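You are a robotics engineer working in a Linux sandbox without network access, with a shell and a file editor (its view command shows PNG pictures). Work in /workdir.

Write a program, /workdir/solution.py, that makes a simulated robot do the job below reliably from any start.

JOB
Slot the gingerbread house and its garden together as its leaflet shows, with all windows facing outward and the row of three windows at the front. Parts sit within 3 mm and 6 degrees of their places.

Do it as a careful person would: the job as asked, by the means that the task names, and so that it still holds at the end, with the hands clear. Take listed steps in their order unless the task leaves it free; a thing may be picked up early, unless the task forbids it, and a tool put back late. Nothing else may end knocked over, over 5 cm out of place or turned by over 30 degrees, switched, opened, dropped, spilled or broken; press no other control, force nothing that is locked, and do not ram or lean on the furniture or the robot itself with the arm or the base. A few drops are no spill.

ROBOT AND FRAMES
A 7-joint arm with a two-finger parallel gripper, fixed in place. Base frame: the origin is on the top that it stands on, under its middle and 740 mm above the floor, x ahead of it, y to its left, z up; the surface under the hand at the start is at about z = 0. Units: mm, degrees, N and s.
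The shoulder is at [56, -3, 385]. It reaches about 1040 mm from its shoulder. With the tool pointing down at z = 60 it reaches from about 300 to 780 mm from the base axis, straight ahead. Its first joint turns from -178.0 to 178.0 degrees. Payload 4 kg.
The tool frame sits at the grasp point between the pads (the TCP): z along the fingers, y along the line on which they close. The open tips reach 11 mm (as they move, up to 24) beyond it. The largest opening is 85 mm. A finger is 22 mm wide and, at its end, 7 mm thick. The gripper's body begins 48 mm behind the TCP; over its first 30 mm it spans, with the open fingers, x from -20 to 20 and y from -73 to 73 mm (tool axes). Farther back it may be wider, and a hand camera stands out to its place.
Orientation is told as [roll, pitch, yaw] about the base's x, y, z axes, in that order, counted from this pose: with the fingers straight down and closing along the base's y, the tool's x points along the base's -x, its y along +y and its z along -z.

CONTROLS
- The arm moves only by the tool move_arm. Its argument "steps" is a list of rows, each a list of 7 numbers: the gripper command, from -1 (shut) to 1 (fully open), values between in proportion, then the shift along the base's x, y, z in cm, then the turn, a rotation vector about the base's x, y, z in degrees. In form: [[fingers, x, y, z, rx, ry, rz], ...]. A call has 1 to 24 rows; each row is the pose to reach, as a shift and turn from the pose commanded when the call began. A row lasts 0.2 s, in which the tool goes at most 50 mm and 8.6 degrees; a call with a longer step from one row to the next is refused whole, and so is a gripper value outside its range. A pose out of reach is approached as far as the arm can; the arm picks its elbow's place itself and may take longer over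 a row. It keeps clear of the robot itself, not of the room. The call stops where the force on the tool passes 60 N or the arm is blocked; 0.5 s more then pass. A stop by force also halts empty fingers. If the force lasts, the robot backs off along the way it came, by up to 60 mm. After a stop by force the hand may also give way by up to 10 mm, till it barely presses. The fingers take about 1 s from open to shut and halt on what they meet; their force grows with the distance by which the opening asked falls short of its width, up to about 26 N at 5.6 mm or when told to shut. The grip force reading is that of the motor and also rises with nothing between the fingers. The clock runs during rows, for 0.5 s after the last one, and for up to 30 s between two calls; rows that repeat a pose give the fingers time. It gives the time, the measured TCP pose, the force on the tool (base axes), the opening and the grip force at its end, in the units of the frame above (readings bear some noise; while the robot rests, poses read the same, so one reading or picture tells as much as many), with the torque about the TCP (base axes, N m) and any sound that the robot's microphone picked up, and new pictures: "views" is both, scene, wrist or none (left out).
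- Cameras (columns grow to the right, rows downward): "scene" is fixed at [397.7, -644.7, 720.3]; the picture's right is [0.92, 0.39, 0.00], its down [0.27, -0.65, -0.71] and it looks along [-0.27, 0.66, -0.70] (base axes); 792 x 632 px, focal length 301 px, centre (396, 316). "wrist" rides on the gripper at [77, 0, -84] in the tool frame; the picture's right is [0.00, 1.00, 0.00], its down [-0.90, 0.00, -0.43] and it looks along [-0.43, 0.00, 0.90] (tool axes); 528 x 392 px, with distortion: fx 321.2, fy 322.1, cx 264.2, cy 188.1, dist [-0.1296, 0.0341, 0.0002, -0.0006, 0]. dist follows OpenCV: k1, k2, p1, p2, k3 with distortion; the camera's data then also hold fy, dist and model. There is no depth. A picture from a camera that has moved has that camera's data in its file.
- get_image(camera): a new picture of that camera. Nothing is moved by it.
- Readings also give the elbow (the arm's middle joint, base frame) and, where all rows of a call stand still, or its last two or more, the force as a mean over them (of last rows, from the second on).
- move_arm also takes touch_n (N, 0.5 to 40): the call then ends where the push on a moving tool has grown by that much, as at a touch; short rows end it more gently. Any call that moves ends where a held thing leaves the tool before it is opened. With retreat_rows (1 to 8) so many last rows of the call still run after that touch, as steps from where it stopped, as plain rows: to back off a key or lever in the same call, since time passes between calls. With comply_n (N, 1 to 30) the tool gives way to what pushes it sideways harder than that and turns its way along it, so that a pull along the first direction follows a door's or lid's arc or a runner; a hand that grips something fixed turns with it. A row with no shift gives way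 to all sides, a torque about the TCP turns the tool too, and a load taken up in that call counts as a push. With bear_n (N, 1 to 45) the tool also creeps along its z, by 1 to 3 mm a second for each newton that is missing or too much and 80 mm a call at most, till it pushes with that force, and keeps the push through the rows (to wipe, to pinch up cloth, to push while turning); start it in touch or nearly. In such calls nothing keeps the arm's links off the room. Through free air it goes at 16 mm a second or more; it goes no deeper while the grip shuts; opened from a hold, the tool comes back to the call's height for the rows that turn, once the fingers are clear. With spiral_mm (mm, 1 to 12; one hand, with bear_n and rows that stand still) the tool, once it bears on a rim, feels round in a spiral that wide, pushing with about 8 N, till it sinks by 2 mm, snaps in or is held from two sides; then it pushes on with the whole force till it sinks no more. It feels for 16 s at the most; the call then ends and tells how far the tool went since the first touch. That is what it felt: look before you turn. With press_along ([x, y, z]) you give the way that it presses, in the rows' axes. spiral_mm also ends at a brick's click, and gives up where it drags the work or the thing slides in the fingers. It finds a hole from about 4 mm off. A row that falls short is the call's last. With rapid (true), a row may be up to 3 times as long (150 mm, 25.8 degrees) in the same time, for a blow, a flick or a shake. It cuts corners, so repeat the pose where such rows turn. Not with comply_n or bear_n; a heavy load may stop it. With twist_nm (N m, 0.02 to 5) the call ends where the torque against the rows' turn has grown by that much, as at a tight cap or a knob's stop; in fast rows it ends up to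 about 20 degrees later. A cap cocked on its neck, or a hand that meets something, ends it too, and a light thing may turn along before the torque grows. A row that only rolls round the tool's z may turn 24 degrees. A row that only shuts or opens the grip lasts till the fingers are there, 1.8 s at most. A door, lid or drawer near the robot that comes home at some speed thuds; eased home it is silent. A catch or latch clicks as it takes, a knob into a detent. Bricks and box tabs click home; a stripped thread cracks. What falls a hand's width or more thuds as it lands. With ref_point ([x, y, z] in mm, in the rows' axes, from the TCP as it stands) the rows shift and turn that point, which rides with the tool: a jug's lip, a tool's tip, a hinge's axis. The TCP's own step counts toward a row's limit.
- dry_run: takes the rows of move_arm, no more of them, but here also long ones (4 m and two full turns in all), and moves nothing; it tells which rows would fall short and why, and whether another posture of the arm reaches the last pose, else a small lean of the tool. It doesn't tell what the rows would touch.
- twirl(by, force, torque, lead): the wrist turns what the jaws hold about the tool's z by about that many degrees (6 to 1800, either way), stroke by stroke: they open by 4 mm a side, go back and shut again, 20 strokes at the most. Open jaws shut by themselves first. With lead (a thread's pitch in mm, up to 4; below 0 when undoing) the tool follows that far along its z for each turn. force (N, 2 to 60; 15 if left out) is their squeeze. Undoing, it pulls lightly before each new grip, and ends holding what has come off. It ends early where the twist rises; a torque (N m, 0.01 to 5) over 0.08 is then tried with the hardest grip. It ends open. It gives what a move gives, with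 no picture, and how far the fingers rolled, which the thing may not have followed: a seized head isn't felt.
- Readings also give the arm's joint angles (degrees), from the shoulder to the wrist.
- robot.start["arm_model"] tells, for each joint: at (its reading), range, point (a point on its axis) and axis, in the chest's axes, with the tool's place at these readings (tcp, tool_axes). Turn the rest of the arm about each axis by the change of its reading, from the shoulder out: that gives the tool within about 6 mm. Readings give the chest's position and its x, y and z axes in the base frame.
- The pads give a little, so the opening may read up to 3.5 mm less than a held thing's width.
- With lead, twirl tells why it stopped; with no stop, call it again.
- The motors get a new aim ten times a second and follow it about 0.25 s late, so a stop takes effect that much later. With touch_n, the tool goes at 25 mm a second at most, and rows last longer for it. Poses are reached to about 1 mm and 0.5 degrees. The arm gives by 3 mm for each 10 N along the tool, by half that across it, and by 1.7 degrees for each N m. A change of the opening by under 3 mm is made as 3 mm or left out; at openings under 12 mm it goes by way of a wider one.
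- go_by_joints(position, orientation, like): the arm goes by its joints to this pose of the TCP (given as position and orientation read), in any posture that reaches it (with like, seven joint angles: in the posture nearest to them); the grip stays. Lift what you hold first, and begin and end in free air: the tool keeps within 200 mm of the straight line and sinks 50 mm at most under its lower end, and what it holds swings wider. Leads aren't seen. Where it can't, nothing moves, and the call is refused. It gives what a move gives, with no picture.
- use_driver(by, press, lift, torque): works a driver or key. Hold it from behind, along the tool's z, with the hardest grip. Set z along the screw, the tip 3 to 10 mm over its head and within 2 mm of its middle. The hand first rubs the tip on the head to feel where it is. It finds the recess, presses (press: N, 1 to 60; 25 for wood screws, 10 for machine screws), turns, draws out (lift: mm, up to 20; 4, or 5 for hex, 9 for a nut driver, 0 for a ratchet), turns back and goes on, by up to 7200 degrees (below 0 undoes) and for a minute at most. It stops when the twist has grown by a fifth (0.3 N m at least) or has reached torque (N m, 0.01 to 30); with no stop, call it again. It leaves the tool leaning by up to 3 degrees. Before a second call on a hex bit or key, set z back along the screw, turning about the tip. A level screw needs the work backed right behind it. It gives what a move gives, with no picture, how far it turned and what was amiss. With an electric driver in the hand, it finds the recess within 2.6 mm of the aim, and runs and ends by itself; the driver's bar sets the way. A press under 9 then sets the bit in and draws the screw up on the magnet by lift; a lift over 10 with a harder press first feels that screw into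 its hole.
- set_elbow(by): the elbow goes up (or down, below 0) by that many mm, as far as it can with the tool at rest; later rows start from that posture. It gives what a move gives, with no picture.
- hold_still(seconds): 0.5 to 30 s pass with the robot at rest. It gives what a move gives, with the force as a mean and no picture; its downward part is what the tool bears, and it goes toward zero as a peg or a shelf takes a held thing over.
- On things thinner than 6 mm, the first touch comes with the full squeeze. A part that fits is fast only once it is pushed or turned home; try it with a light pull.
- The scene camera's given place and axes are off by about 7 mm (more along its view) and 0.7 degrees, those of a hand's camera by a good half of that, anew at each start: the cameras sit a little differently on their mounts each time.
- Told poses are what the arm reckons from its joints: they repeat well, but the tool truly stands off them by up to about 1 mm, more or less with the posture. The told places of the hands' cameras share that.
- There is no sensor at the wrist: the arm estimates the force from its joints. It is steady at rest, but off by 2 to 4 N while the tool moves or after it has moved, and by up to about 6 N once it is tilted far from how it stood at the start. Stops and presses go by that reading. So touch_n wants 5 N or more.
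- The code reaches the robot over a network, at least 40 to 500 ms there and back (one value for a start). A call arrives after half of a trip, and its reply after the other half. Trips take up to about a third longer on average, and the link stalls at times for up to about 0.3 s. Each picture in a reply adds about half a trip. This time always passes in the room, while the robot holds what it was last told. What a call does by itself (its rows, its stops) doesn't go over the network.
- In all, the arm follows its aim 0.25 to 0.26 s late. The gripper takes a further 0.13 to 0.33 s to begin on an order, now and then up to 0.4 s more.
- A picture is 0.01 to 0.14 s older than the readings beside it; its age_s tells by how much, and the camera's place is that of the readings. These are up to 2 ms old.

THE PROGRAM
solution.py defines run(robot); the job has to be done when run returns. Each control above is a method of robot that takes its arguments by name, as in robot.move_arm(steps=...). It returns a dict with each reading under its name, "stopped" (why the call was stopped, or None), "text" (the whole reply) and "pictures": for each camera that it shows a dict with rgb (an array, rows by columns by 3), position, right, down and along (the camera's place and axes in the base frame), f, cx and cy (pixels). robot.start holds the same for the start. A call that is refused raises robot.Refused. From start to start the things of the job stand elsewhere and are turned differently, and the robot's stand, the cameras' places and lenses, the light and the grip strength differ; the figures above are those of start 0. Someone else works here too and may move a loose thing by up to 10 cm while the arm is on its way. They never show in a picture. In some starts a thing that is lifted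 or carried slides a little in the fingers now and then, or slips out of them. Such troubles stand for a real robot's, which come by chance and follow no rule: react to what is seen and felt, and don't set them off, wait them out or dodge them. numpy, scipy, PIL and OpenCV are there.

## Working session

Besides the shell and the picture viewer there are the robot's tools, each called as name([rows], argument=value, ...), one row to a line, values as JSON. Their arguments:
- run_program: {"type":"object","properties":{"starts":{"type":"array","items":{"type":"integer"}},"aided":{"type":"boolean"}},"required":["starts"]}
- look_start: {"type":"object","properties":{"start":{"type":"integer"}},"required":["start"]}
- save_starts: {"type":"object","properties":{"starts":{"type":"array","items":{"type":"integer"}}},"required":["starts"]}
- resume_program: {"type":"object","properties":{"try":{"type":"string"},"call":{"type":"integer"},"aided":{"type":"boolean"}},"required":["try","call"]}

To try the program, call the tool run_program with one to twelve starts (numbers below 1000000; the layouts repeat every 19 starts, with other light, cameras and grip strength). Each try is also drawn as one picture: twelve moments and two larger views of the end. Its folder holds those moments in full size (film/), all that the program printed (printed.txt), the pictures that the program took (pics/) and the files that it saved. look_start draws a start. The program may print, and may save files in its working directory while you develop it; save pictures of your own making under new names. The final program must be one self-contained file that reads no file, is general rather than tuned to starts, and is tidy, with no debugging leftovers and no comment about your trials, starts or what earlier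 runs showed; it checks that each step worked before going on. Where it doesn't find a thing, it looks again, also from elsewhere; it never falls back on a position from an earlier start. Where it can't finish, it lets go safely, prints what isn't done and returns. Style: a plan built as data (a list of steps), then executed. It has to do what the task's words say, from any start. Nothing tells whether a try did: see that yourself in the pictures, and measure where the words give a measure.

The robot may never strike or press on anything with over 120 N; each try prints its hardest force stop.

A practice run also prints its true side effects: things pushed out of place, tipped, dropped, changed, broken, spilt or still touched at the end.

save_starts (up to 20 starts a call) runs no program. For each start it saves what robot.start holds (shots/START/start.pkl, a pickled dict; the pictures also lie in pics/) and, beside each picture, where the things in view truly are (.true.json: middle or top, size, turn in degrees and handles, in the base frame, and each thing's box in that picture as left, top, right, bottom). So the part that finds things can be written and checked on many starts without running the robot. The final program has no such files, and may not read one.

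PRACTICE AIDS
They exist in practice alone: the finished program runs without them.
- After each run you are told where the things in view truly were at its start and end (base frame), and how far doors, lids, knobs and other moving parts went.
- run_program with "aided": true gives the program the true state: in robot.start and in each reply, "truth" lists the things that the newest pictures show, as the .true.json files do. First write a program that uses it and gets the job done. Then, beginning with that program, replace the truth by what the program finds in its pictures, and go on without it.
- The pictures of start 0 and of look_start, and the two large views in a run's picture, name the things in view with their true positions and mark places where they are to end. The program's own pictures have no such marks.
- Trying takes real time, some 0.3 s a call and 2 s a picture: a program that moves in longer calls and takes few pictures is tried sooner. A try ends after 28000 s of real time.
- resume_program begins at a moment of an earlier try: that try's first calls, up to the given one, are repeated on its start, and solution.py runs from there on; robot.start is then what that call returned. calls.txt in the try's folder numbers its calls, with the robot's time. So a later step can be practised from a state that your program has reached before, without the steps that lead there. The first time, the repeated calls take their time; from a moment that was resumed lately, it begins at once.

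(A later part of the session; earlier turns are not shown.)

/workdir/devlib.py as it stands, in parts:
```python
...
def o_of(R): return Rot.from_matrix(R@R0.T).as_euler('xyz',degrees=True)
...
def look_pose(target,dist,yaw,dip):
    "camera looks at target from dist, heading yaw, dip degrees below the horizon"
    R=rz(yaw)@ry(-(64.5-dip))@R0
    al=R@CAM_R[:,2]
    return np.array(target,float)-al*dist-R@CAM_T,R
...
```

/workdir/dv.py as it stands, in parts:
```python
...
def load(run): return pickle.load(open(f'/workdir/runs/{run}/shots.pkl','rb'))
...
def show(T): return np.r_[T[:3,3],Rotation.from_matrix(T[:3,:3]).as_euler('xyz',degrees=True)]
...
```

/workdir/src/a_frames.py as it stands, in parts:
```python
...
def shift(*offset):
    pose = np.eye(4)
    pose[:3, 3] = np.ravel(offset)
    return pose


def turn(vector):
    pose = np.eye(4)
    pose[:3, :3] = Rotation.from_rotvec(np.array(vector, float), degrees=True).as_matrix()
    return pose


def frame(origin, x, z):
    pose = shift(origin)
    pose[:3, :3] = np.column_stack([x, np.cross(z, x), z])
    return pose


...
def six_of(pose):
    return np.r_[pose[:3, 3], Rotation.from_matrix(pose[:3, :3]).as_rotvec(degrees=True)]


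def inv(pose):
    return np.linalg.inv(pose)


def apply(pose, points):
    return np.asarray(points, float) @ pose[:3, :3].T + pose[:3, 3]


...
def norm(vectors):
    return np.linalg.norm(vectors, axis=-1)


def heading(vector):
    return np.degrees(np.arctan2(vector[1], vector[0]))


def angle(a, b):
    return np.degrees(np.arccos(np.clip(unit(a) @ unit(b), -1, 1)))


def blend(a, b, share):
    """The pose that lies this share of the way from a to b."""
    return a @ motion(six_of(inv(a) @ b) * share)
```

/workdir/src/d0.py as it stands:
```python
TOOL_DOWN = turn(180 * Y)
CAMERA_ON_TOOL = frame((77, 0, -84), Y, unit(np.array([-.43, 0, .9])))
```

View /workdir/tmp/m1.png

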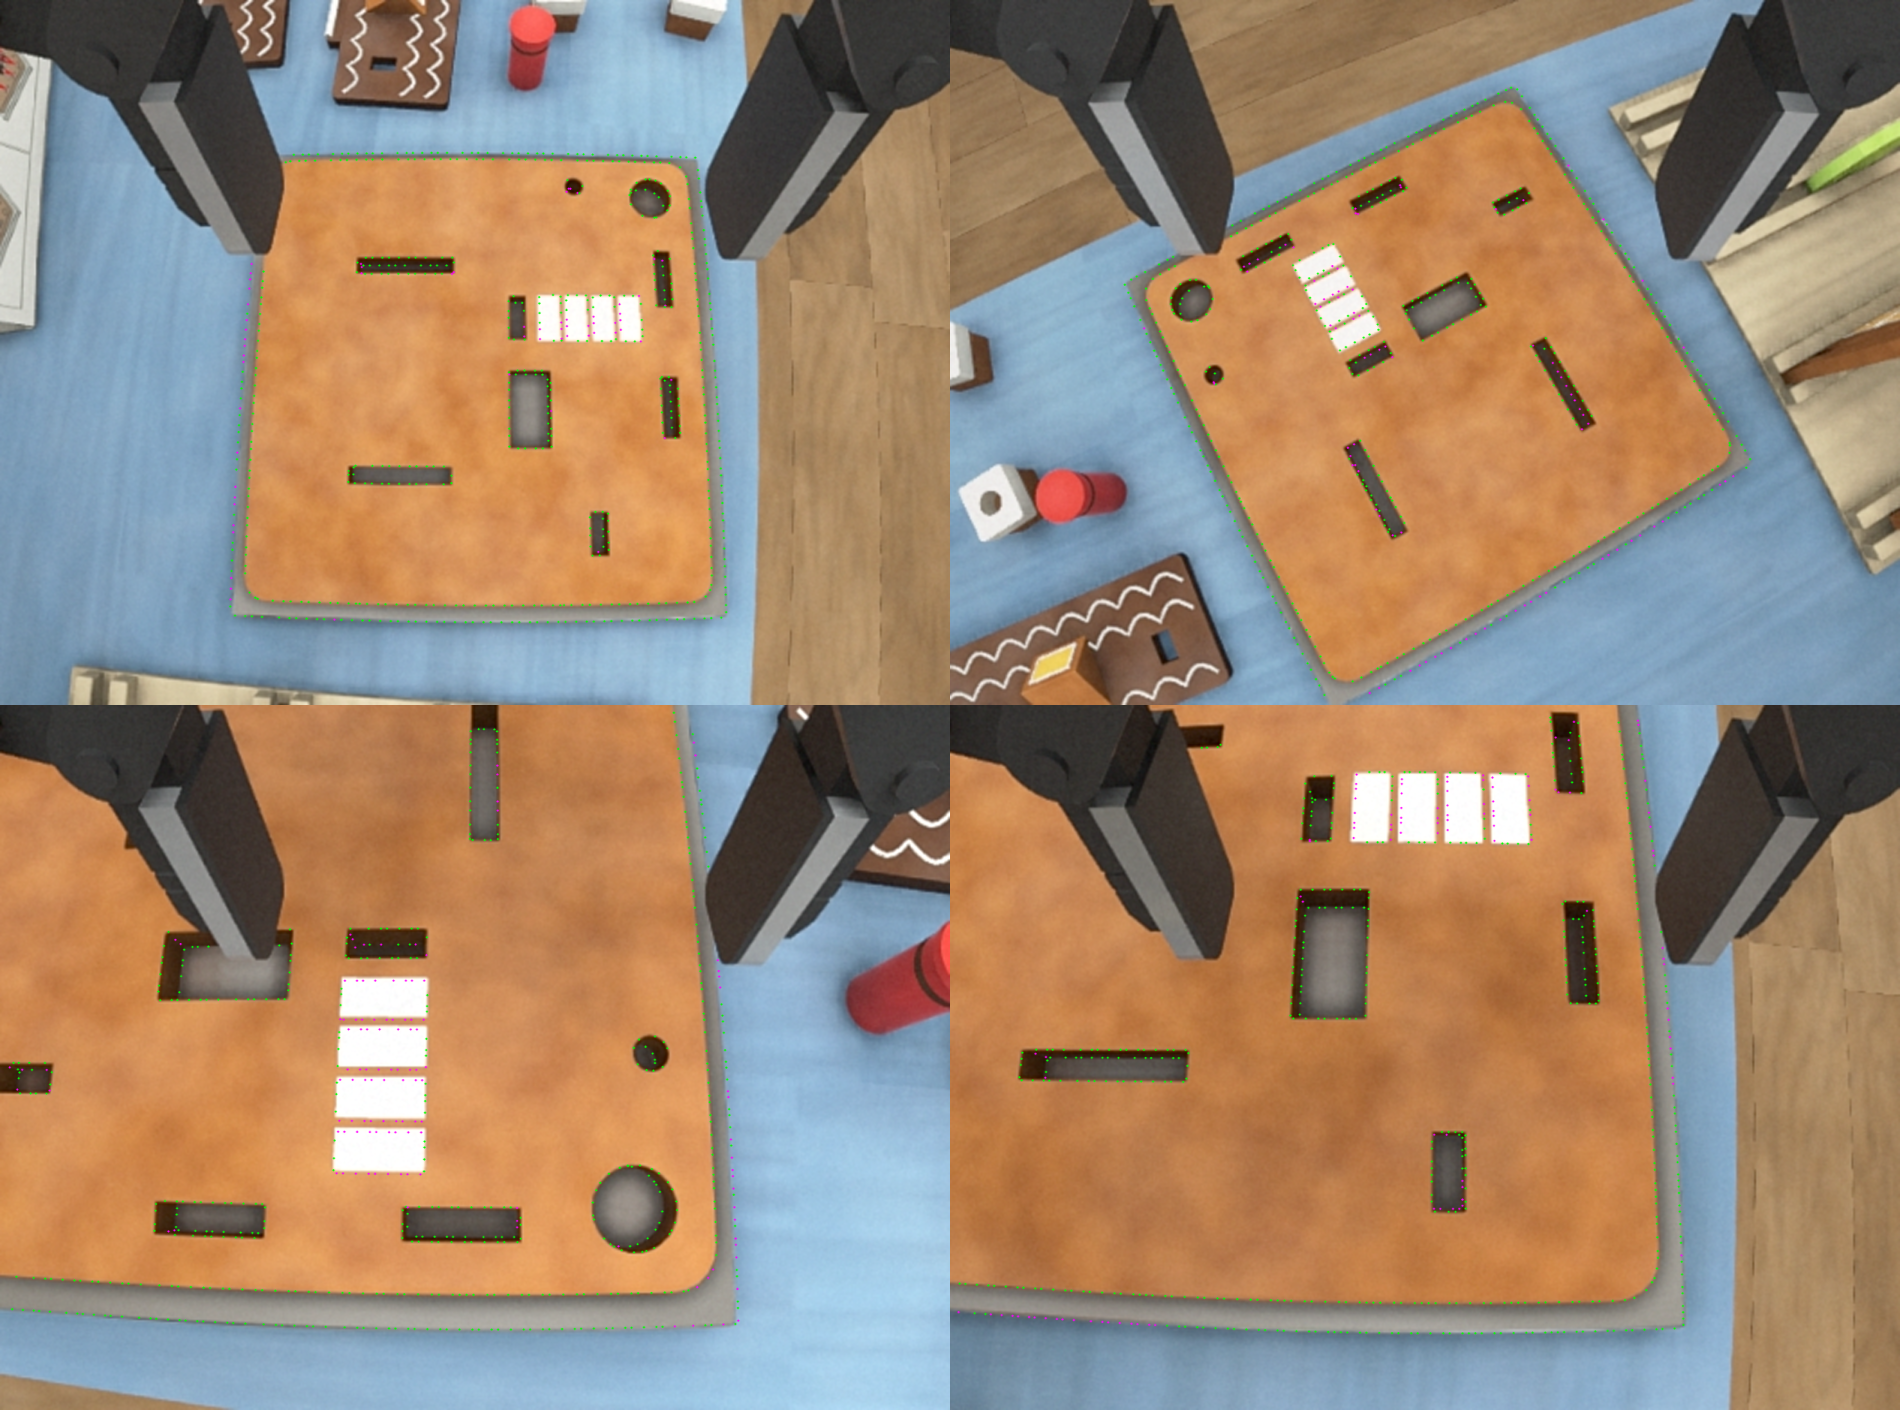

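```bash
cd /workdir; cat > src/e_arm.py <<'E'
# ---------------------------------------------------------------- the arm

FULL_OPENING = 85.2


def tool_pose(reply):
    pose = shift(reply['position'])
    pose[:3, :3] = Rotation.from_euler('xyz', reply['orientation'], degrees=True).as_matrix()
    return pose @ TOOL_DOWN


class Linkage:
    """The arm with its elbow held up. A posture is: swing, lean, bend, twist, wrist and roll."""

    LOW = np.array([-165, -60, 14, -85, 10, -168])
    HIGH = np.array([165, 110, 143, 85, 112, 168])

    def __init__(self, start):
        model = start['arm_model']
        points = np.array(list(model['point']) + [model['tcp']]) @ np.array(start['chest axes']) + start['chest position']
        self.shoulder = np.r_[points[0, :2], points[1, 2]]
        self.upper, self.fore, self.hand = norm(points[[3, 5, 7]] - points[[1, 3, 5]])

    def posture(self, tool):
        wrist = apply(tool, -self.hand * Z) - self.shoulder
        cosine = (wrist @ wrist - self.upper ** 2 - self.fore ** 2) / (2 * self.upper * self.fore)
        bend = np.arccos(np.clip(cosine, -1, 1))
        lean = angle(wrist, Z) - heading((self.upper + self.fore * np.cos(bend), self.fore * np.sin(bend)))
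        forearm = turn(heading(wrist) * Z) @ turn((lean + np.degrees(bend)) * Y)
        rest = (inv(forearm) @ tool)[:3, :3]
        return np.array([heading(wrist), lean, np.degrees(bend), heading(rest[:, 2]), angle(rest[:, 2], Z),
                         heading(rest[2] * [1, -1, 0])])

    def joints(self, posture):
        """The elbow's and the wrist's place, and the tool's pose."""
        swing, lean, bend, twist, wrist, roll = posture
        elbow = shift(self.shoulder) @ turn(swing * Z) @ turn(lean * Y) @ shift(self.upper * Z)
        middle = elbow @ turn(bend * Y) @ shift(self.fore * Z)
        return elbow[:3, 3], middle[:3, 3], middle @ turn(twist * Z) @ turn(wrist * Y) @ turn((roll + 180) * Z) @ shift(self.hand * Z)

    def margin(self, tool):
        """How far the nearest joint is from its end at this pose; below 0 it is out of reach."""
        posture = self.posture(tool)
        return min((posture - self.LOW).min(), (self.HIGH - posture).min())

    def sweep(self, a, b):
        """Poses from a to b along which every joint turns evenly."""
        first, last = self.posture(a), self.posture(b)
        count = int(abs(last - first).max() / 8) + 1
        return [self.joints(posture)[2] for posture in np.linspace(first, last, count + 1)[1:-1]] + [b]


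class Arm:
    """Moves the tool by poses, and keeps the last reply."""

    def __init__(self, robot):
        self.robot, self.reply = robot, robot.start
        self.linkage = Linkage(robot.start)
        self.aim, self.opening = self.pose, FULL_OPENING

    @property
    def pose(self):
        return tool_pose(self.reply)

    def follow(self, poses, speed=1., hold=0, opening=None, look=False, **options):
        """Go through the poses in straight lines. Returns whether nothing stopped the arm."""
        self.opening = self.opening if opening is None else min(opening, FULL_OPENING)
        rows = [self.aim]
        for pose in poses:
            start, way = rows[-1], six_of(inv(rows[-1]) @ pose)
            count = int(max(norm(way[:3]) / 45, norm(way[3:]) / 8) / speed) + 1
            rows += [blend(start, pose, k / count) for k in range(1, count + 1)]
        rows = rows[1:] + rows[-1:] * hold
        for first in range(0, len(rows), 20):
            batch = rows[first:first + 20]
            steps = [[2 * self.opening / FULL_OPENING - 1, *(row - self.aim)[:3, 3] / 10, *six_of(row @ inv(self.aim))[3:]]
                     for row in batch]
            if look and first + 20 >= len(rows):
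                options['views'] = 'wrist'
            self.reply = self.robot.move_arm(steps=np.array(steps).tolist(), **options)
            self.aim = batch[-1]
            error = six_of(inv(self.aim) @ self.pose)
            if self.reply['stopped'] or 'out of reach' in self.reply['text'] or norm(error[:3]) > 6:
                self.aim = self.pose
                return False
        return True

    def raise_elbow(self):
        elbow = self.linkage.joints(self.linkage.posture(self.pose))[0]
        if norm(elbow - self.reply['elbow']) > 90:
            self.reply = self.robot.set_elbow(by=float(np.clip(elbow[2] - self.reply['elbow'][2], 5, 200) + 20))


def camera_pose(target, distance, bearing, dip):
    """The tool's pose at which the hand's camera looks at a point, along this bearing and so far below the level."""
    camera = turn(bearing * Z) @ turn(dip * Y) @ frame((0, 0, 0), Y, X)
    return shift(target) @ camera @ shift(-distance * Z) @ inv(CAMERA_ON_TOOL)


E
cat > tmp/rec.py <<'E'
import pickle as _p
class Rec:
    def __init__(s,r): s.r=r;s.start=r.start;s.Refused=r.Refused;s.shots=[];s.log=[]
    def __getattr__(s,n):
        def f(**k):
            o=getattr(s.r,n)(**k)
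            if 'wrist' in (o.get('pictures') or {}): s.shots.append(o)
            s.log.append((n,k,{a:b for a,b in o.items() if a!='pictures'}))
            return o
        return f
    def save(s): _p.dump(s.shots,open('shots.pkl','wb'));_p.dump(s.log,open('log.pkl','wb'))
E
cat > tmp/ex7.py <<'E'
def run(robot):
    robot=Rec(robot);a=Arm(robot);L=a.linkage
    np.set_printoptions(precision=1,suppress=True,linewidth=200)
    def go(T,z=0,look=True):
        up=a.aim.copy();up[2,3]=max(up[2,3],z);T2=T.copy();T2[2,3]=max(T2[2,3],z)
        ok=a.follow([up]+L.sweep(up,T2)+[T],hold=2,look=look);j=a.reply['joint angles']
        t=a.reply['time_s'];a.raise_elbow()
        print(len(robot.shots)-1,ok,L.posture(T),np.array(j),np.array(a.reply['joint angles']) if a.reply['time_s']>t else '',round(a.reply['time_s']-t,1))
    a.follow([shift(0,0,80)@a.aim])
    for az in (-100,-60,-20,20,60,100):
        go(camera_pose(L.shoulder*[1,1,0]+apply(turn(az*Z),(600,0,0)),520,az+180,90))
    for yaw,dip in ((49,80),(139,55),(229,80),(300,60),(180,89)): go(camera_pose((452,-158,24),260,yaw,dip),300)
    for name,p,d,views in (('stack',(641,-13,15),135,((53,60),(143,45),(233,45),(300,50),(180,85))),('pillar',(607,-41,26),145,((53,50),(250,35),(143,35),(180,80))),
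         ('pot',(722,66,15),125,((90,50),(160,40),(230,35),(180,85))),('bay',(714,140,28),140,((110,45),(200,45),(290,35),(250,35),(180,85))),
         ('roof',(573,61,10),175,((135,45),(135,85),(225,50),(300,50),(80,60))),('lamp',(607,255,65),150,((90,35),(250,35),(200,45),(200,85))),
         ('crown',(264,-359,35),150,((137,45),(47,55),(227,55),(100,85))),('trunk',(189,-438,45),150,((137,35),(47,55),(227,55),(100,85))),
         ('rail',(281,-450,25),135,((137,35),(47,50),(227,50),(100,85))),('door',(350,-377,40),145,((137,35),(47,50),(227,50),(100,85)))):
        print(name)
        for yaw,dip in views:
            T=camera_pose(p,d,yaw,dip)
            if L.margin(T)<0 or T[2,3]<p[2]*2+10: print('skip',yaw,dip,L.posture(T),T[2,3]);continue
            go(T,260 if name=='lamp' or p[1]<-300 else 170)
    T=shift(450,-160,120)@turn(139*Z)@TOOL_DOWN;go(T,300,False)
    def err(T): return (a.pose-T)[:3,3]
    print('same approach');
    for k in range(6): a.follow([shift(0,0,3)@T,T]);print(err(T),end=' ')
    print('\ncorrected');c=np.zeros(3)
    for k in range(8): c-=err(T)*[1,1,0];a.follow([shift(c+[0,0,3])@T,shift(c)@T]);print(err(T),end=' ')
    print('\nstill')
    for k in range(5): a.follow([],hold=3);print(err(T),end=' ')
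    for rep in range(3):
        print('\ndescent');a.follow([shift(20*(rep-1),10,10)@T,T])
        for k in range(8): U=shift(0,0,-2*k)@T;a.follow([U]);print(err(U),end=' ')
    for rep in range(2):
        print('\ndescent fb');a.follow([shift(20*(rep-1),10,10)@T,T]);c=np.zeros(3)
        for k in range(10): U=shift(0,0,-2*k)@T;a.follow([shift(c)@U]);c-=.6*err(U)*[1,1,0];print(err(U),end=' ')
    for rep in range(2):
        print('\nwiggle');U=shift(5*rep,0,0)@T
        for k in range(8): a.follow([shift(2,2,0)@U,shift(-1,-1,0)@U,shift(.5,.5,0)@U,U] if rep else [shift(2,2,2)@U,U],hold=1);print(err(U),end=' ')
    robot.save()
E
cat src/a_frames.py src/b_shapes.py src/d0.py src/e_arm.py tmp/rec.py tmp/ex7.py > solution.py
python - <<'E'
exec(open('dv.py').read());exec(open('src/e_arm.py').read())
s=pickle.load(open('shots/1/start.pkl','rb'));L=Linkage(s);T=tool_pose(s);print(L.posture(T),s['joint angles'],show(L.joints(L.posture(T))[2]),L.joints(L.posture(T))[0],s['elbow'])
T=camera_pose((452,-158,24),260,139,55);print(show(T@inv(TOOL_DOWN)),L.posture(T),abs(L.joints(L.posture(T))[2]-T).max())
from devlib import look_pose,o_of;p,R=look_pose((452,-158,24),260,139,55);print(p,o_of(R))
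for az in (-100,100):T=camera_pose(L.shoulder*[1,1,0]+apply(turn(az*Z),(600,0,0)),520,az+180,90);print(show(T),L.posture(T))
E
```

```text
[-96.59  28.07  94.59   0.    57.33  83.41] [-95.1, 28.0, 2.5, 94.6, -1.4, 57.4, -82.0] [   7.  -459.7  276.9  180.     0.   180. ] [  37.37 -196.81  756.08] [37.1, -197.0, 756.0]
[ 496.81 -196.95  166.78    0.     -9.46  139.  ] [-25.85  44.67  87.73   2.94  56.77  13.34] 2.8421709430404007e-13
[ 496.84 -196.98  166.78] [  0.   -9.5 139. ]
[ -38.31 -558.23  411.01 -180.    -25.54 -100.  ] [-100.     18.46   88.88   -0.     47.13    0.  ]
[-38.31 558.03 411.01 180.   -25.54 100.  ] [100.    18.46  88.88  -0.    47.13   0.  ]
```

run_program(starts=[1])

```text
start 1: the program ran to its end; ended at 319 s after 155 calls; force stops 0; side effects: none; picture: runs/013_start1/film.png
truly, at the start (base frame, mm): gingerbread base middle [454.0, -160.0, 12.0], turned 49.0 degrees; gingerbread gable middle [39.0, -328.0, 95.0], turned 47.0 degrees; gingerbread gable middle [146.0, -215.0, 95.0], turned 47.0 degrees; gingerbread front wall middle [106.0, -395.0, 60.0], turned 47.0 degrees; gingerbread back wall middle [216.0, -279.0, 60.0], turned 47.0 degrees; gingerbread roof middle [573.0, 61.0, 14.0], turned 45.0 degrees; chimney stack middle [641.0, -13.0, 15.0], turned 53.0 degrees; wafer chimney pot middle [691.0, 23.0, 15.0], turned -28.0 degrees; biscuit railing middle [212.0, -523.0, 24.0], turned 47.0 degrees; gingerbread roof middle [507.0, 157.0, 14.0], turned 50.0 degrees; chimney stack middle [709.0, -71.0, 15.0], turned -143.0 degrees; wafer chimney pot middle [722.0, 66.0, 15.0], turned 48.0 degrees; biscuit railing middle [281.0, -450.0, 24.0], turned 47.0 degrees; iced biscuit door middle [350.0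, -377.0, 39.0], turned 47.0 degrees; gingerbread bay window middle [714.0, 140.0, 28.0], turned -160.0 degrees; tree trunk biscuit middle [189.0, -438.0, 43.0], turned 47.0 degrees
truly, at the end (base frame, mm): gingerbread base middle [454.0, -160.0, 12.0], turned 49.0 degrees; gingerbread gable middle [39.0, -328.0, 95.0], turned 47.0 degrees; gingerbread gable middle [146.0, -215.0, 95.0], turned 47.0 degrees; gingerbread front wall middle [106.0, -395.0, 60.0], turned 47.0 degrees; gingerbread back wall middle [216.0, -279.0, 60.0], turned 47.0 degrees; gingerbread roof middle [573.0, 61.0, 14.0], turned 45.0 degrees; chimney stack middle [641.0, -13.0, 15.0], turned 53.0 degrees; wafer chimney pot middle [691.0, 23.0, 15.0], turned -28.0 degrees; biscuit railing middle [212.0, -523.0, 24.0], turned 47.0 degrees; gingerbread roof middle [507.0, 157.0, 14.0], turned 50.0 degrees; chimney stack middle [709.0, -71.0, 15.0], turned -143.0 degrees; wafer chimney pot middle [722.0, 66.0, 15.0], turned 48.0 degrees; biscuit railing middle [281.0, -450.0, 24.0], turned 47.0 degrees; iced biscuit door middle [350.0, -377.0, 39.0], turned 47.0 degrees; gingerbread bay window middle [714.0, 140.0, 28.0], turned -160.0 degrees; tree trunk biscuit middle [189.0, -438.0, 43.0], turned 47.0 degrees
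7  26.2  20.7  76.4]  0.0
skip 100 85 [ -51.1   44.9  137.  -153.4   22.3 -177.5] 78.75489268036799
trunk
skip 137 35 [-65.5  62.7  69.7 -11.2  75.4 -17. ] 95.77239756773756
skip 47 55 [-78.4  47.8  99.4  12.3  39.   44.6] 97.67482038681189
skip 227 55 [-68.2  44.5 109.2 -21.7  23.7 -95.6] 97.67482038681189
skip 100 85 [ -70.8   43.2  131.  -167.5   14.9  176.5] 88.75489268036799
rail
29 True [-59.   70.5  56.5  -7.9  81.7 -12.9] [-54.   70.7  12.4  56.6  -2.9  81.6  19.4]  0.0
30 True [-70.8  55.6  89.   18.6  43.8  47.8] [-58.5  56.9  21.3  89.7 -40.8  50.9 -31.1]  0.0
31 True [-56.2  52.2  99.6 -30.8  28.4 -75.9] [-54.7  52.1   2.4  99.8  27.5  27.4  78.7]  0.0
skip 100 85 [ -57.8   50.1  121.4 -144.1   13.1  165.7] 53.81197220899182
door
skip 137 35 [-50.   67.   60.6  -3.5  81.7  -5.6] 87.90451538598234
skip 47 50 [-61.1  50.3  97.   22.   39.3  54. ] 88.96886896939999
skip 227 50 [-43.4  48.6 102.2 -27.9  32.2 -66.2] 88.96886896939999
skip 100 85 [ -42.1   45.9  123.8 -115.8   13.8  152.6] 78.77391918990926
31 True [-22.3  40.2 111.3   0.   28.4  18.7] [-20.   40.3   3.5 111.3  -4.6  28.7 -14.2]  0.0
same approach
[-0.2 -0.1 -0.2] [-0.2  0.2 -0.4] [0.  0.2 0.6] [-0.2  0.3  0.4] [-0.3  0.4  0.3] [-0.4  0.4  0.4] 
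corrected
[0.7 0.1 0.2] [-0.1 -0.2  0.1] [-0.4 -0.1  0.5] [0.5 0.4 0.4] [-0.4  0.   0.4] [-0.1 -0.3 -0.1] [0.3 0.1 0.3] [0.2 0.1 0. ] 
still
[0.2 0.1 0. ] [0.2 0.1 0. ] [0.2 0.1 0. ] [0.2 0.1 0. ] [0.2 0.1 0. ] 
descent
[-0.1  0.4  0.1] [-0.1  0.3  0.3] [-0.4  0.5 -0.1] [-0.4  0.4 -0.2] [-0.5  0.4 -0.3] [ 0.   0.3 -0.1] [ 0.   0.4 -0.4] [ 0.1  0.2 -0.3] 
descent
[-0.3  0.8  0.2] [-0.2  0.8  0.1] [-0.1  0.6 -0.7] [-0.1  0.7  0.5] [-0.4  0.7  0.3] [-0.1  0.8  0.4] [-0.2  0.7  0.1] [-0.3  0.8  0.2] 
descent
[-0.5  0.5  0.2] [-0.1  0.5  0.1] [0.  0.6 0. ] [-0.3  0.4 -0.2] [-0.2  0.5  0.1] [-0.1  0.2  0.3] [0.2 0.5 0.2] [-0.1  0.5  0.1] 
descent fb
[0.1 0.7 0. ] [0.1 0.  0.1] [-0.8 -0.2 -0.1] [0.2 0.2 0.5] [ 0.3  0.3 -0.3] [-0.5 -0.1  0.3] [0.4 0.2 0.1] [0.3 0.  0.2] [-0.8 -0.1  0.1] [0.3 0.1 0. ] 
descent fb
[-0.3  0.4  0.3] [ 0.2  0.2 -0.2] [ 0.1  0.4 -0.3] [0.  0.4 0.5] [0.1 0.3 0. ] [-0.4 -0.4 -0.2] [ 0.2 -0.5  0.7] [-0.2  0.6  0. ] [ 0.2 -0.8  0. ] [-0.4  0.7 -0.1] 
wiggle
[-0.2  0.8  0.5] [-0.5  1.   0.2] [-0.4  0.8  0.3] [0.  0.4 0.2] [-0.2  0.8  0.1] [-0.3  0.6  0. ] [-0.3  0.8 -0.1] [-0.3  0.5 -0.2] 
wiggle
[-0.2  0.7 -0.2] [-0.4  0.3 -0.1] [-0.3  0.6 -0.5] [-0.5  0.8 -0.6] [0.3 0.5 0.4] [-0.2  0.6 -0.3] [-0.4  0.6 -0.1] [-0.1  1.  -0.1]
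```

```bash
cd /workdir; cat runs/013*/printed.txt | cut -c1-300
```

```text
0 True [-100.    18.5   88.9   -0.    47.1    0. ] [-108.4   19.2  -11.6   88.3    6.2   47.7   -4.9]  0.0
1 True [-60.   18.5  88.9  -0.   47.1   0. ] [-79.5  21.  -27.4  87.9  15.   48.6 -11.9]  0.0
2 True [-20.   18.5  88.9  -0.   47.1   0. ] [-47.   23.  -39.3  88.1  23.2  49.6 -18.4]  0.0
3 True [20.  18.5 88.9 -0.  47.1  0. ] [-12.5  25.8 -49.1  87.4  30.   52.1 -23.2] [ -0.7  21.2 -29.4  87.9  16.6  48.8 -13. ] 1.5
4 True [60.  18.5 88.9 -0.  47.1  0. ] [ 32.8  23.2 -39.5  87.8  22.9  49.9 -17.7]  0.0
5 True [100.   18.5  88.9  -0.   47.1   0. ] [ 67.1  25.9 -49.3  87.5  29.7  51.9 -22.9] [ 78.3  21.4 -30.7  87.9  16.9  48.8 -13.2] 1.5
6 True [-11.3  37.7 102.3 -17.9  49.2 132.5] [  12.8   42.    37.5  103.3  -12.9   48.3 -103.3] [  -0.9   38.2   15.9  102.7    5.7   47.4 -120.8] 1.6
7 True [-25.9  44.7  87.7   2.9  56.8  13.3] [-31.3  45.2  -8.8  87.4   4.1  56.9 -19. ]  0.0
8 True [ -34.1   32.8  113.5   27.7   34.9 -106.1] [-57.4  38.  -33.6 112.5   9.1  31.8  71.5] [-46.4  34.4 -17.2 113.  -10.7  32.   90.2] 1.7
9 True [ -15.2   29.7  119.5   -6.8   27.7 -129.2] [-30.5  31.7 -20.5 119.   27.7  30.7 109.2]  0.0
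10 True [ -34.2   27.3  136.4  107.6   14.2 -139.8] [-58.5  31.7 -32.2 135.6 -36.6  -5.4  70.4] [-48.8  29.  -18.9 135.9  44.7  -5.9 -11.5] 3.9
stack
11 True [ -1.9  60.   77.6   5.7  39.9 120.8] [  -5.2   60.3   -5.7   77.4    1.7   39.9 -125.5]  0.0
12 True [-6.2 71.4 51.4 10.2 74.3 26.5] [-16.   74.7 -28.3  50.2  17.4  75.6 -40.4]  0.0
13 True [  5.8  68.7  58.3 -15.4  67.3 -39.4] [ -7.3  73.6 -33.9  57.1  47.4  76.6  23.6] [  1.   69.5 -11.5  57.7  26.3  69.6  33.5] 1.7
14 True [  4.9  58.3  84.4 -24.2  33.5 -95.3] [ -6.1  60.4 -19.7  83.1  48.4  42.1  79. ]  0.0
skip 180 85 [  -1.7   54.1  107.2  162.3    1.9 -163.9] 43.81197220899182
pillar
15 True [-11.4  53.3  93.   26.7  30.   92.8] [ -4.5  53.5  11.2  93.4 -41.7  34.  -81.1]  0.0
16 True [ 10.5  65.7  67.5 -27.7  65.6 -43.7] [ 7.5 65.9 -6.  67.3 33.3 67.2 40.6]  0.0
17 True [-11.6  76.5  39.8  12.2  90.7  22.6] [-12.   76.4  -1.1  40.3 -11.1  90.2 -22.7]  0.0
skip 180 80 [ -5.3  49.7 108.2  12.2   6.8 -17.3] 67.24102079921906
pot
18 True [ 0.3 71.3 51.8 17.1 58.  81.1] [  2.8  71.    6.9  52.6 -24.7  58.7 -77. ]  0.0
skip 160 40 [  1.9  93.9   0.    9.4 108.8  23.1] 50.77455606024043
skip 230 35 [ 13.3  94.7   0.  -18.1 108.8 -39. ] 51.43298665896142
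skip 180 85 [  7.2  60.2  89.1 -13.8  10.6  20.4] 33.85002522807437
bay
19 True [ 3.7 74.4 40.7 19.7 71.7 66.4] [  4.4  74.2   2.6  41.  -22.4  71.8 -65.2]  0.0
skip 200 45 [ 13.1  91.5   0.   -2.4 107.9  -7.2] 73.4504612064317
20 True [ 25.7  72.4  50.3 -32.8  64.6 -68. ] [24.3 72.6 -3.5 49.8 36.1 65.8 66.9]  0.0
skip 250 35 [ 22.2  93.2   0.  -22.3 106.4 -50.4] 73.03663320422712
skip 180 85 [ 15.2  57.6  87.8 -20.   15.6  33.6] 61.79294569945054
roof
21 True [-2.7 61.8 70.6 14.6 63.  33.9] [ -0.3  61.7   5.1  70.7 -19.3  64.  -30.7]  0.0
22 True [ 20.7  49.7 107.  -53.3  23.5 115.1] [ 37.3  51.9  25.1 107.7  -1.7  15.1 -66. ] [ 30.7  50.3  14.9 107.3  27.1  16.8 -92.4] 2.0
23 True [ 12.4  59.8  73.2  -9.   59.5 -27.2] [  0.9  62.5 -23.1  72.7  31.2  64.1  12.5]  0.0
24 True [ 17.   50.7  98.4 -28.4  30.7 -78.4] [ -2.4  56.1 -31.7  97.7  62.3  46.7  53.2] [  9.6  51.6 -11.7  98.1  43.4  35.3  66.4] 1.6
25 True [ 3.7 51.1 93.6  7.7 34.5 97.4] [ 17.1  52.5  22.   94.3 -35.3  39.7 -75.1]  0.0
lamp
skip 90 35 [ 9.2 55.7 83.3 43.4 44.9 66.7] 115.77239756773756
skip 250 35 [ 34.3  84.7  12.4 -17.5 106.8 -37.2] 115.77239756773756
skip 200 45 [24.2 75.6 29.1  1.4 94.7  4.1] 117.52152901829717
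skip 200 85 [ 26.5  47.2 102.8 -13.4   9.9  19.3] 108.75489268036802
crown
26 True [-56.8  53.2  91.8  -5.6  54.1  -9.7] [-46.2  54.1  17.9  92.1 -11.3  55.   24.2]  0.0
27 True [-66.4  45.5 110.2  18.   29.2  50.5] [-47.8  48.2  28.  111.  -49.1  40.2 -22.4] [-54.6  46.3  17.7 110.8 -39.5  35.2 -30.8] 1.3
28 True [-54.   43.9 115.7 -27.3  20.6 -75.4] [-53.5  43.9   0.7 115.7  26.2  20.7  76.4]  0.0
skip 100 85 [ -51.1   44.9  137.  -153.4   22.3 -177.5] 78.75489268036799
trunk
skip 137 35 [-65.5  62.7  69.7 -11.2  75.4 -17. ] 95.77239756773756
skip 47 55 [-78.4  47.8  99.4  12.3  39.   44.6] 97.67482038681189
skip 227 55 [-68.2  44.5 109.2 -21.7  23.7 -95.6] 97.67482038681189
skip 100 85 [ -70.8   43.2  131.  -167.5   14.9  176.5] 88.75489268036799
rail
29 True [-59.   70.5  56.5  -7.9  81.7 -12.9] [-54.   70.7  12.4  56.6  -2.9  81.6  19.4]  0.0
30 True [-70.8  55.6  89.   18.6  43.8  47.8] [-58.5  56.9  21.3  89.7 -40.8  50.9 -31.1]  0.0
31 True [-56.2  52.2  99.6 -30.8  28.4 -75.9] [-54.7  52.1   2.4  99.8  27.5  27.4  78.7]  0.0
skip 100 85 [ -57.8   50.1  121.4 -144.1   13.1  165.7] 53.81197220899182
door
skip 137 35 [-50.   67.   60.6  -3.5  81.7  -5.6] 87.90451538598234
skip 47 50 [-61.1  50.3  97.   22.   39.3  54. ] 88.96886896939999
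skip 227 50 [-43.4  48.6 102.2 -27.9  32.2 -66.2] 88.96886896939999
skip 100 85 [ -42.1   45.9  123.8 -115.8   13.8  152.6] 78.77391918990926
31 True [-22.3  40.2 111.3   0.   28.4  18.7] [-20.   40.3   3.5 111.3  -4.6  28.7 -14.2]  0.0
same approach
[-0.2 -0.1 -0.2] [-0.2  0.2 -0.4] [0.  0.2 0.6] [-0.2  0.3  0.4] [-0.3  0.4  0.3] [-0.4  0.4  0.4] 
corrected
[0.7 0.1 0.2] [-0.1 -0.2  0.1] [-0.4 -0.1  0.5] [0.5 0.4 0.4] [-0.4  0.   0.4] [-0.1 -0.3 -0.1] [0.3 0.1 0.3] [0.2 0.1 0. ] 
still
[0.2 0.1 0. ] [0.2 0.1 0. ] [0.2 0.1 0. ] [0.2 0.1 0. ] [0.2 0.1 0. ] 
descent
[-0.1  0.4  0.1] [-0.1  0.3  0.3] [-0.4  0.5 -0.1] [-0.4  0.4 -0.2] [-0.5  0.4 -0.3] [ 0.   0.3 -0.1] [ 0.   0.4 -0.4] [ 0.1  0.2 -0.3] 
descent
[-0.3  0.8  0.2] [-0.2  0.8  0.1] [-0.1  0.6 -0.7] [-0.1  0.7  0.5] [-0.4  0.7  0.3] [-0.1  0.8  0.4] [-0.2  0.7  0.1] [-0.3  0.8  0.2] 
descent
[-0.5  0.5  0.2] [-0.1  0.5  0.1] [0.  0.6 0. ] [-0.3  0.4 -0.2] [-0.2  0.5  0.1] [-0.1  0.2  0.3] [0.2 0.5 0.2] [-0.1  0.5  0.1] 
descent fb
[0.1 0.7 0. ] [0.1 0.  0.1] [-0.8 -0.2 -0.1] [0.2 0.2 0.5] [ 0.3  0.3 -0.3] [-0.5 -0.1  0.3] [0.4 0.2 0.1] [0.3 0.  0.2] [-0.8 -0.1  0.1] [0.3 0.1 0. ] 
descent fb
[-0.3  0.4  0.3] [ 0.2  0.2 -0.2] [ 0.1  0.4 -0.3] [0.  0.4 0.5] [0.1 0.3 0. ] [-0.4 -0.4 -0.2] [ 0.2 -0.5  0.7] [-0.2  0.6  0. ] [ 0.2 -0.8  0. ] [-0.4  0.7 -0.1] 
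wiggle
[-0.2  0.8  0.5] [-0.5  1.   0.2] [-0.4  0.8  0.3] [0.  0.4 0.2] [-0.2  0.8  0.1] [-0.3  0.6  0. ] [-0.3  0.8 -0.1] [-0.3  0.5 -0.2] 
wiggle
[-0.2  0.7 -0.2] [-0.4  0.3 -0.1] [-0.3  0.6 -0.5] [-0.5  0.8 -0.6] [0.3 0.5 0.4] [-0.2  0.6 -0.3] [-0.4  0.6 -0.1] [-0.1  1.  -0.1] 
```

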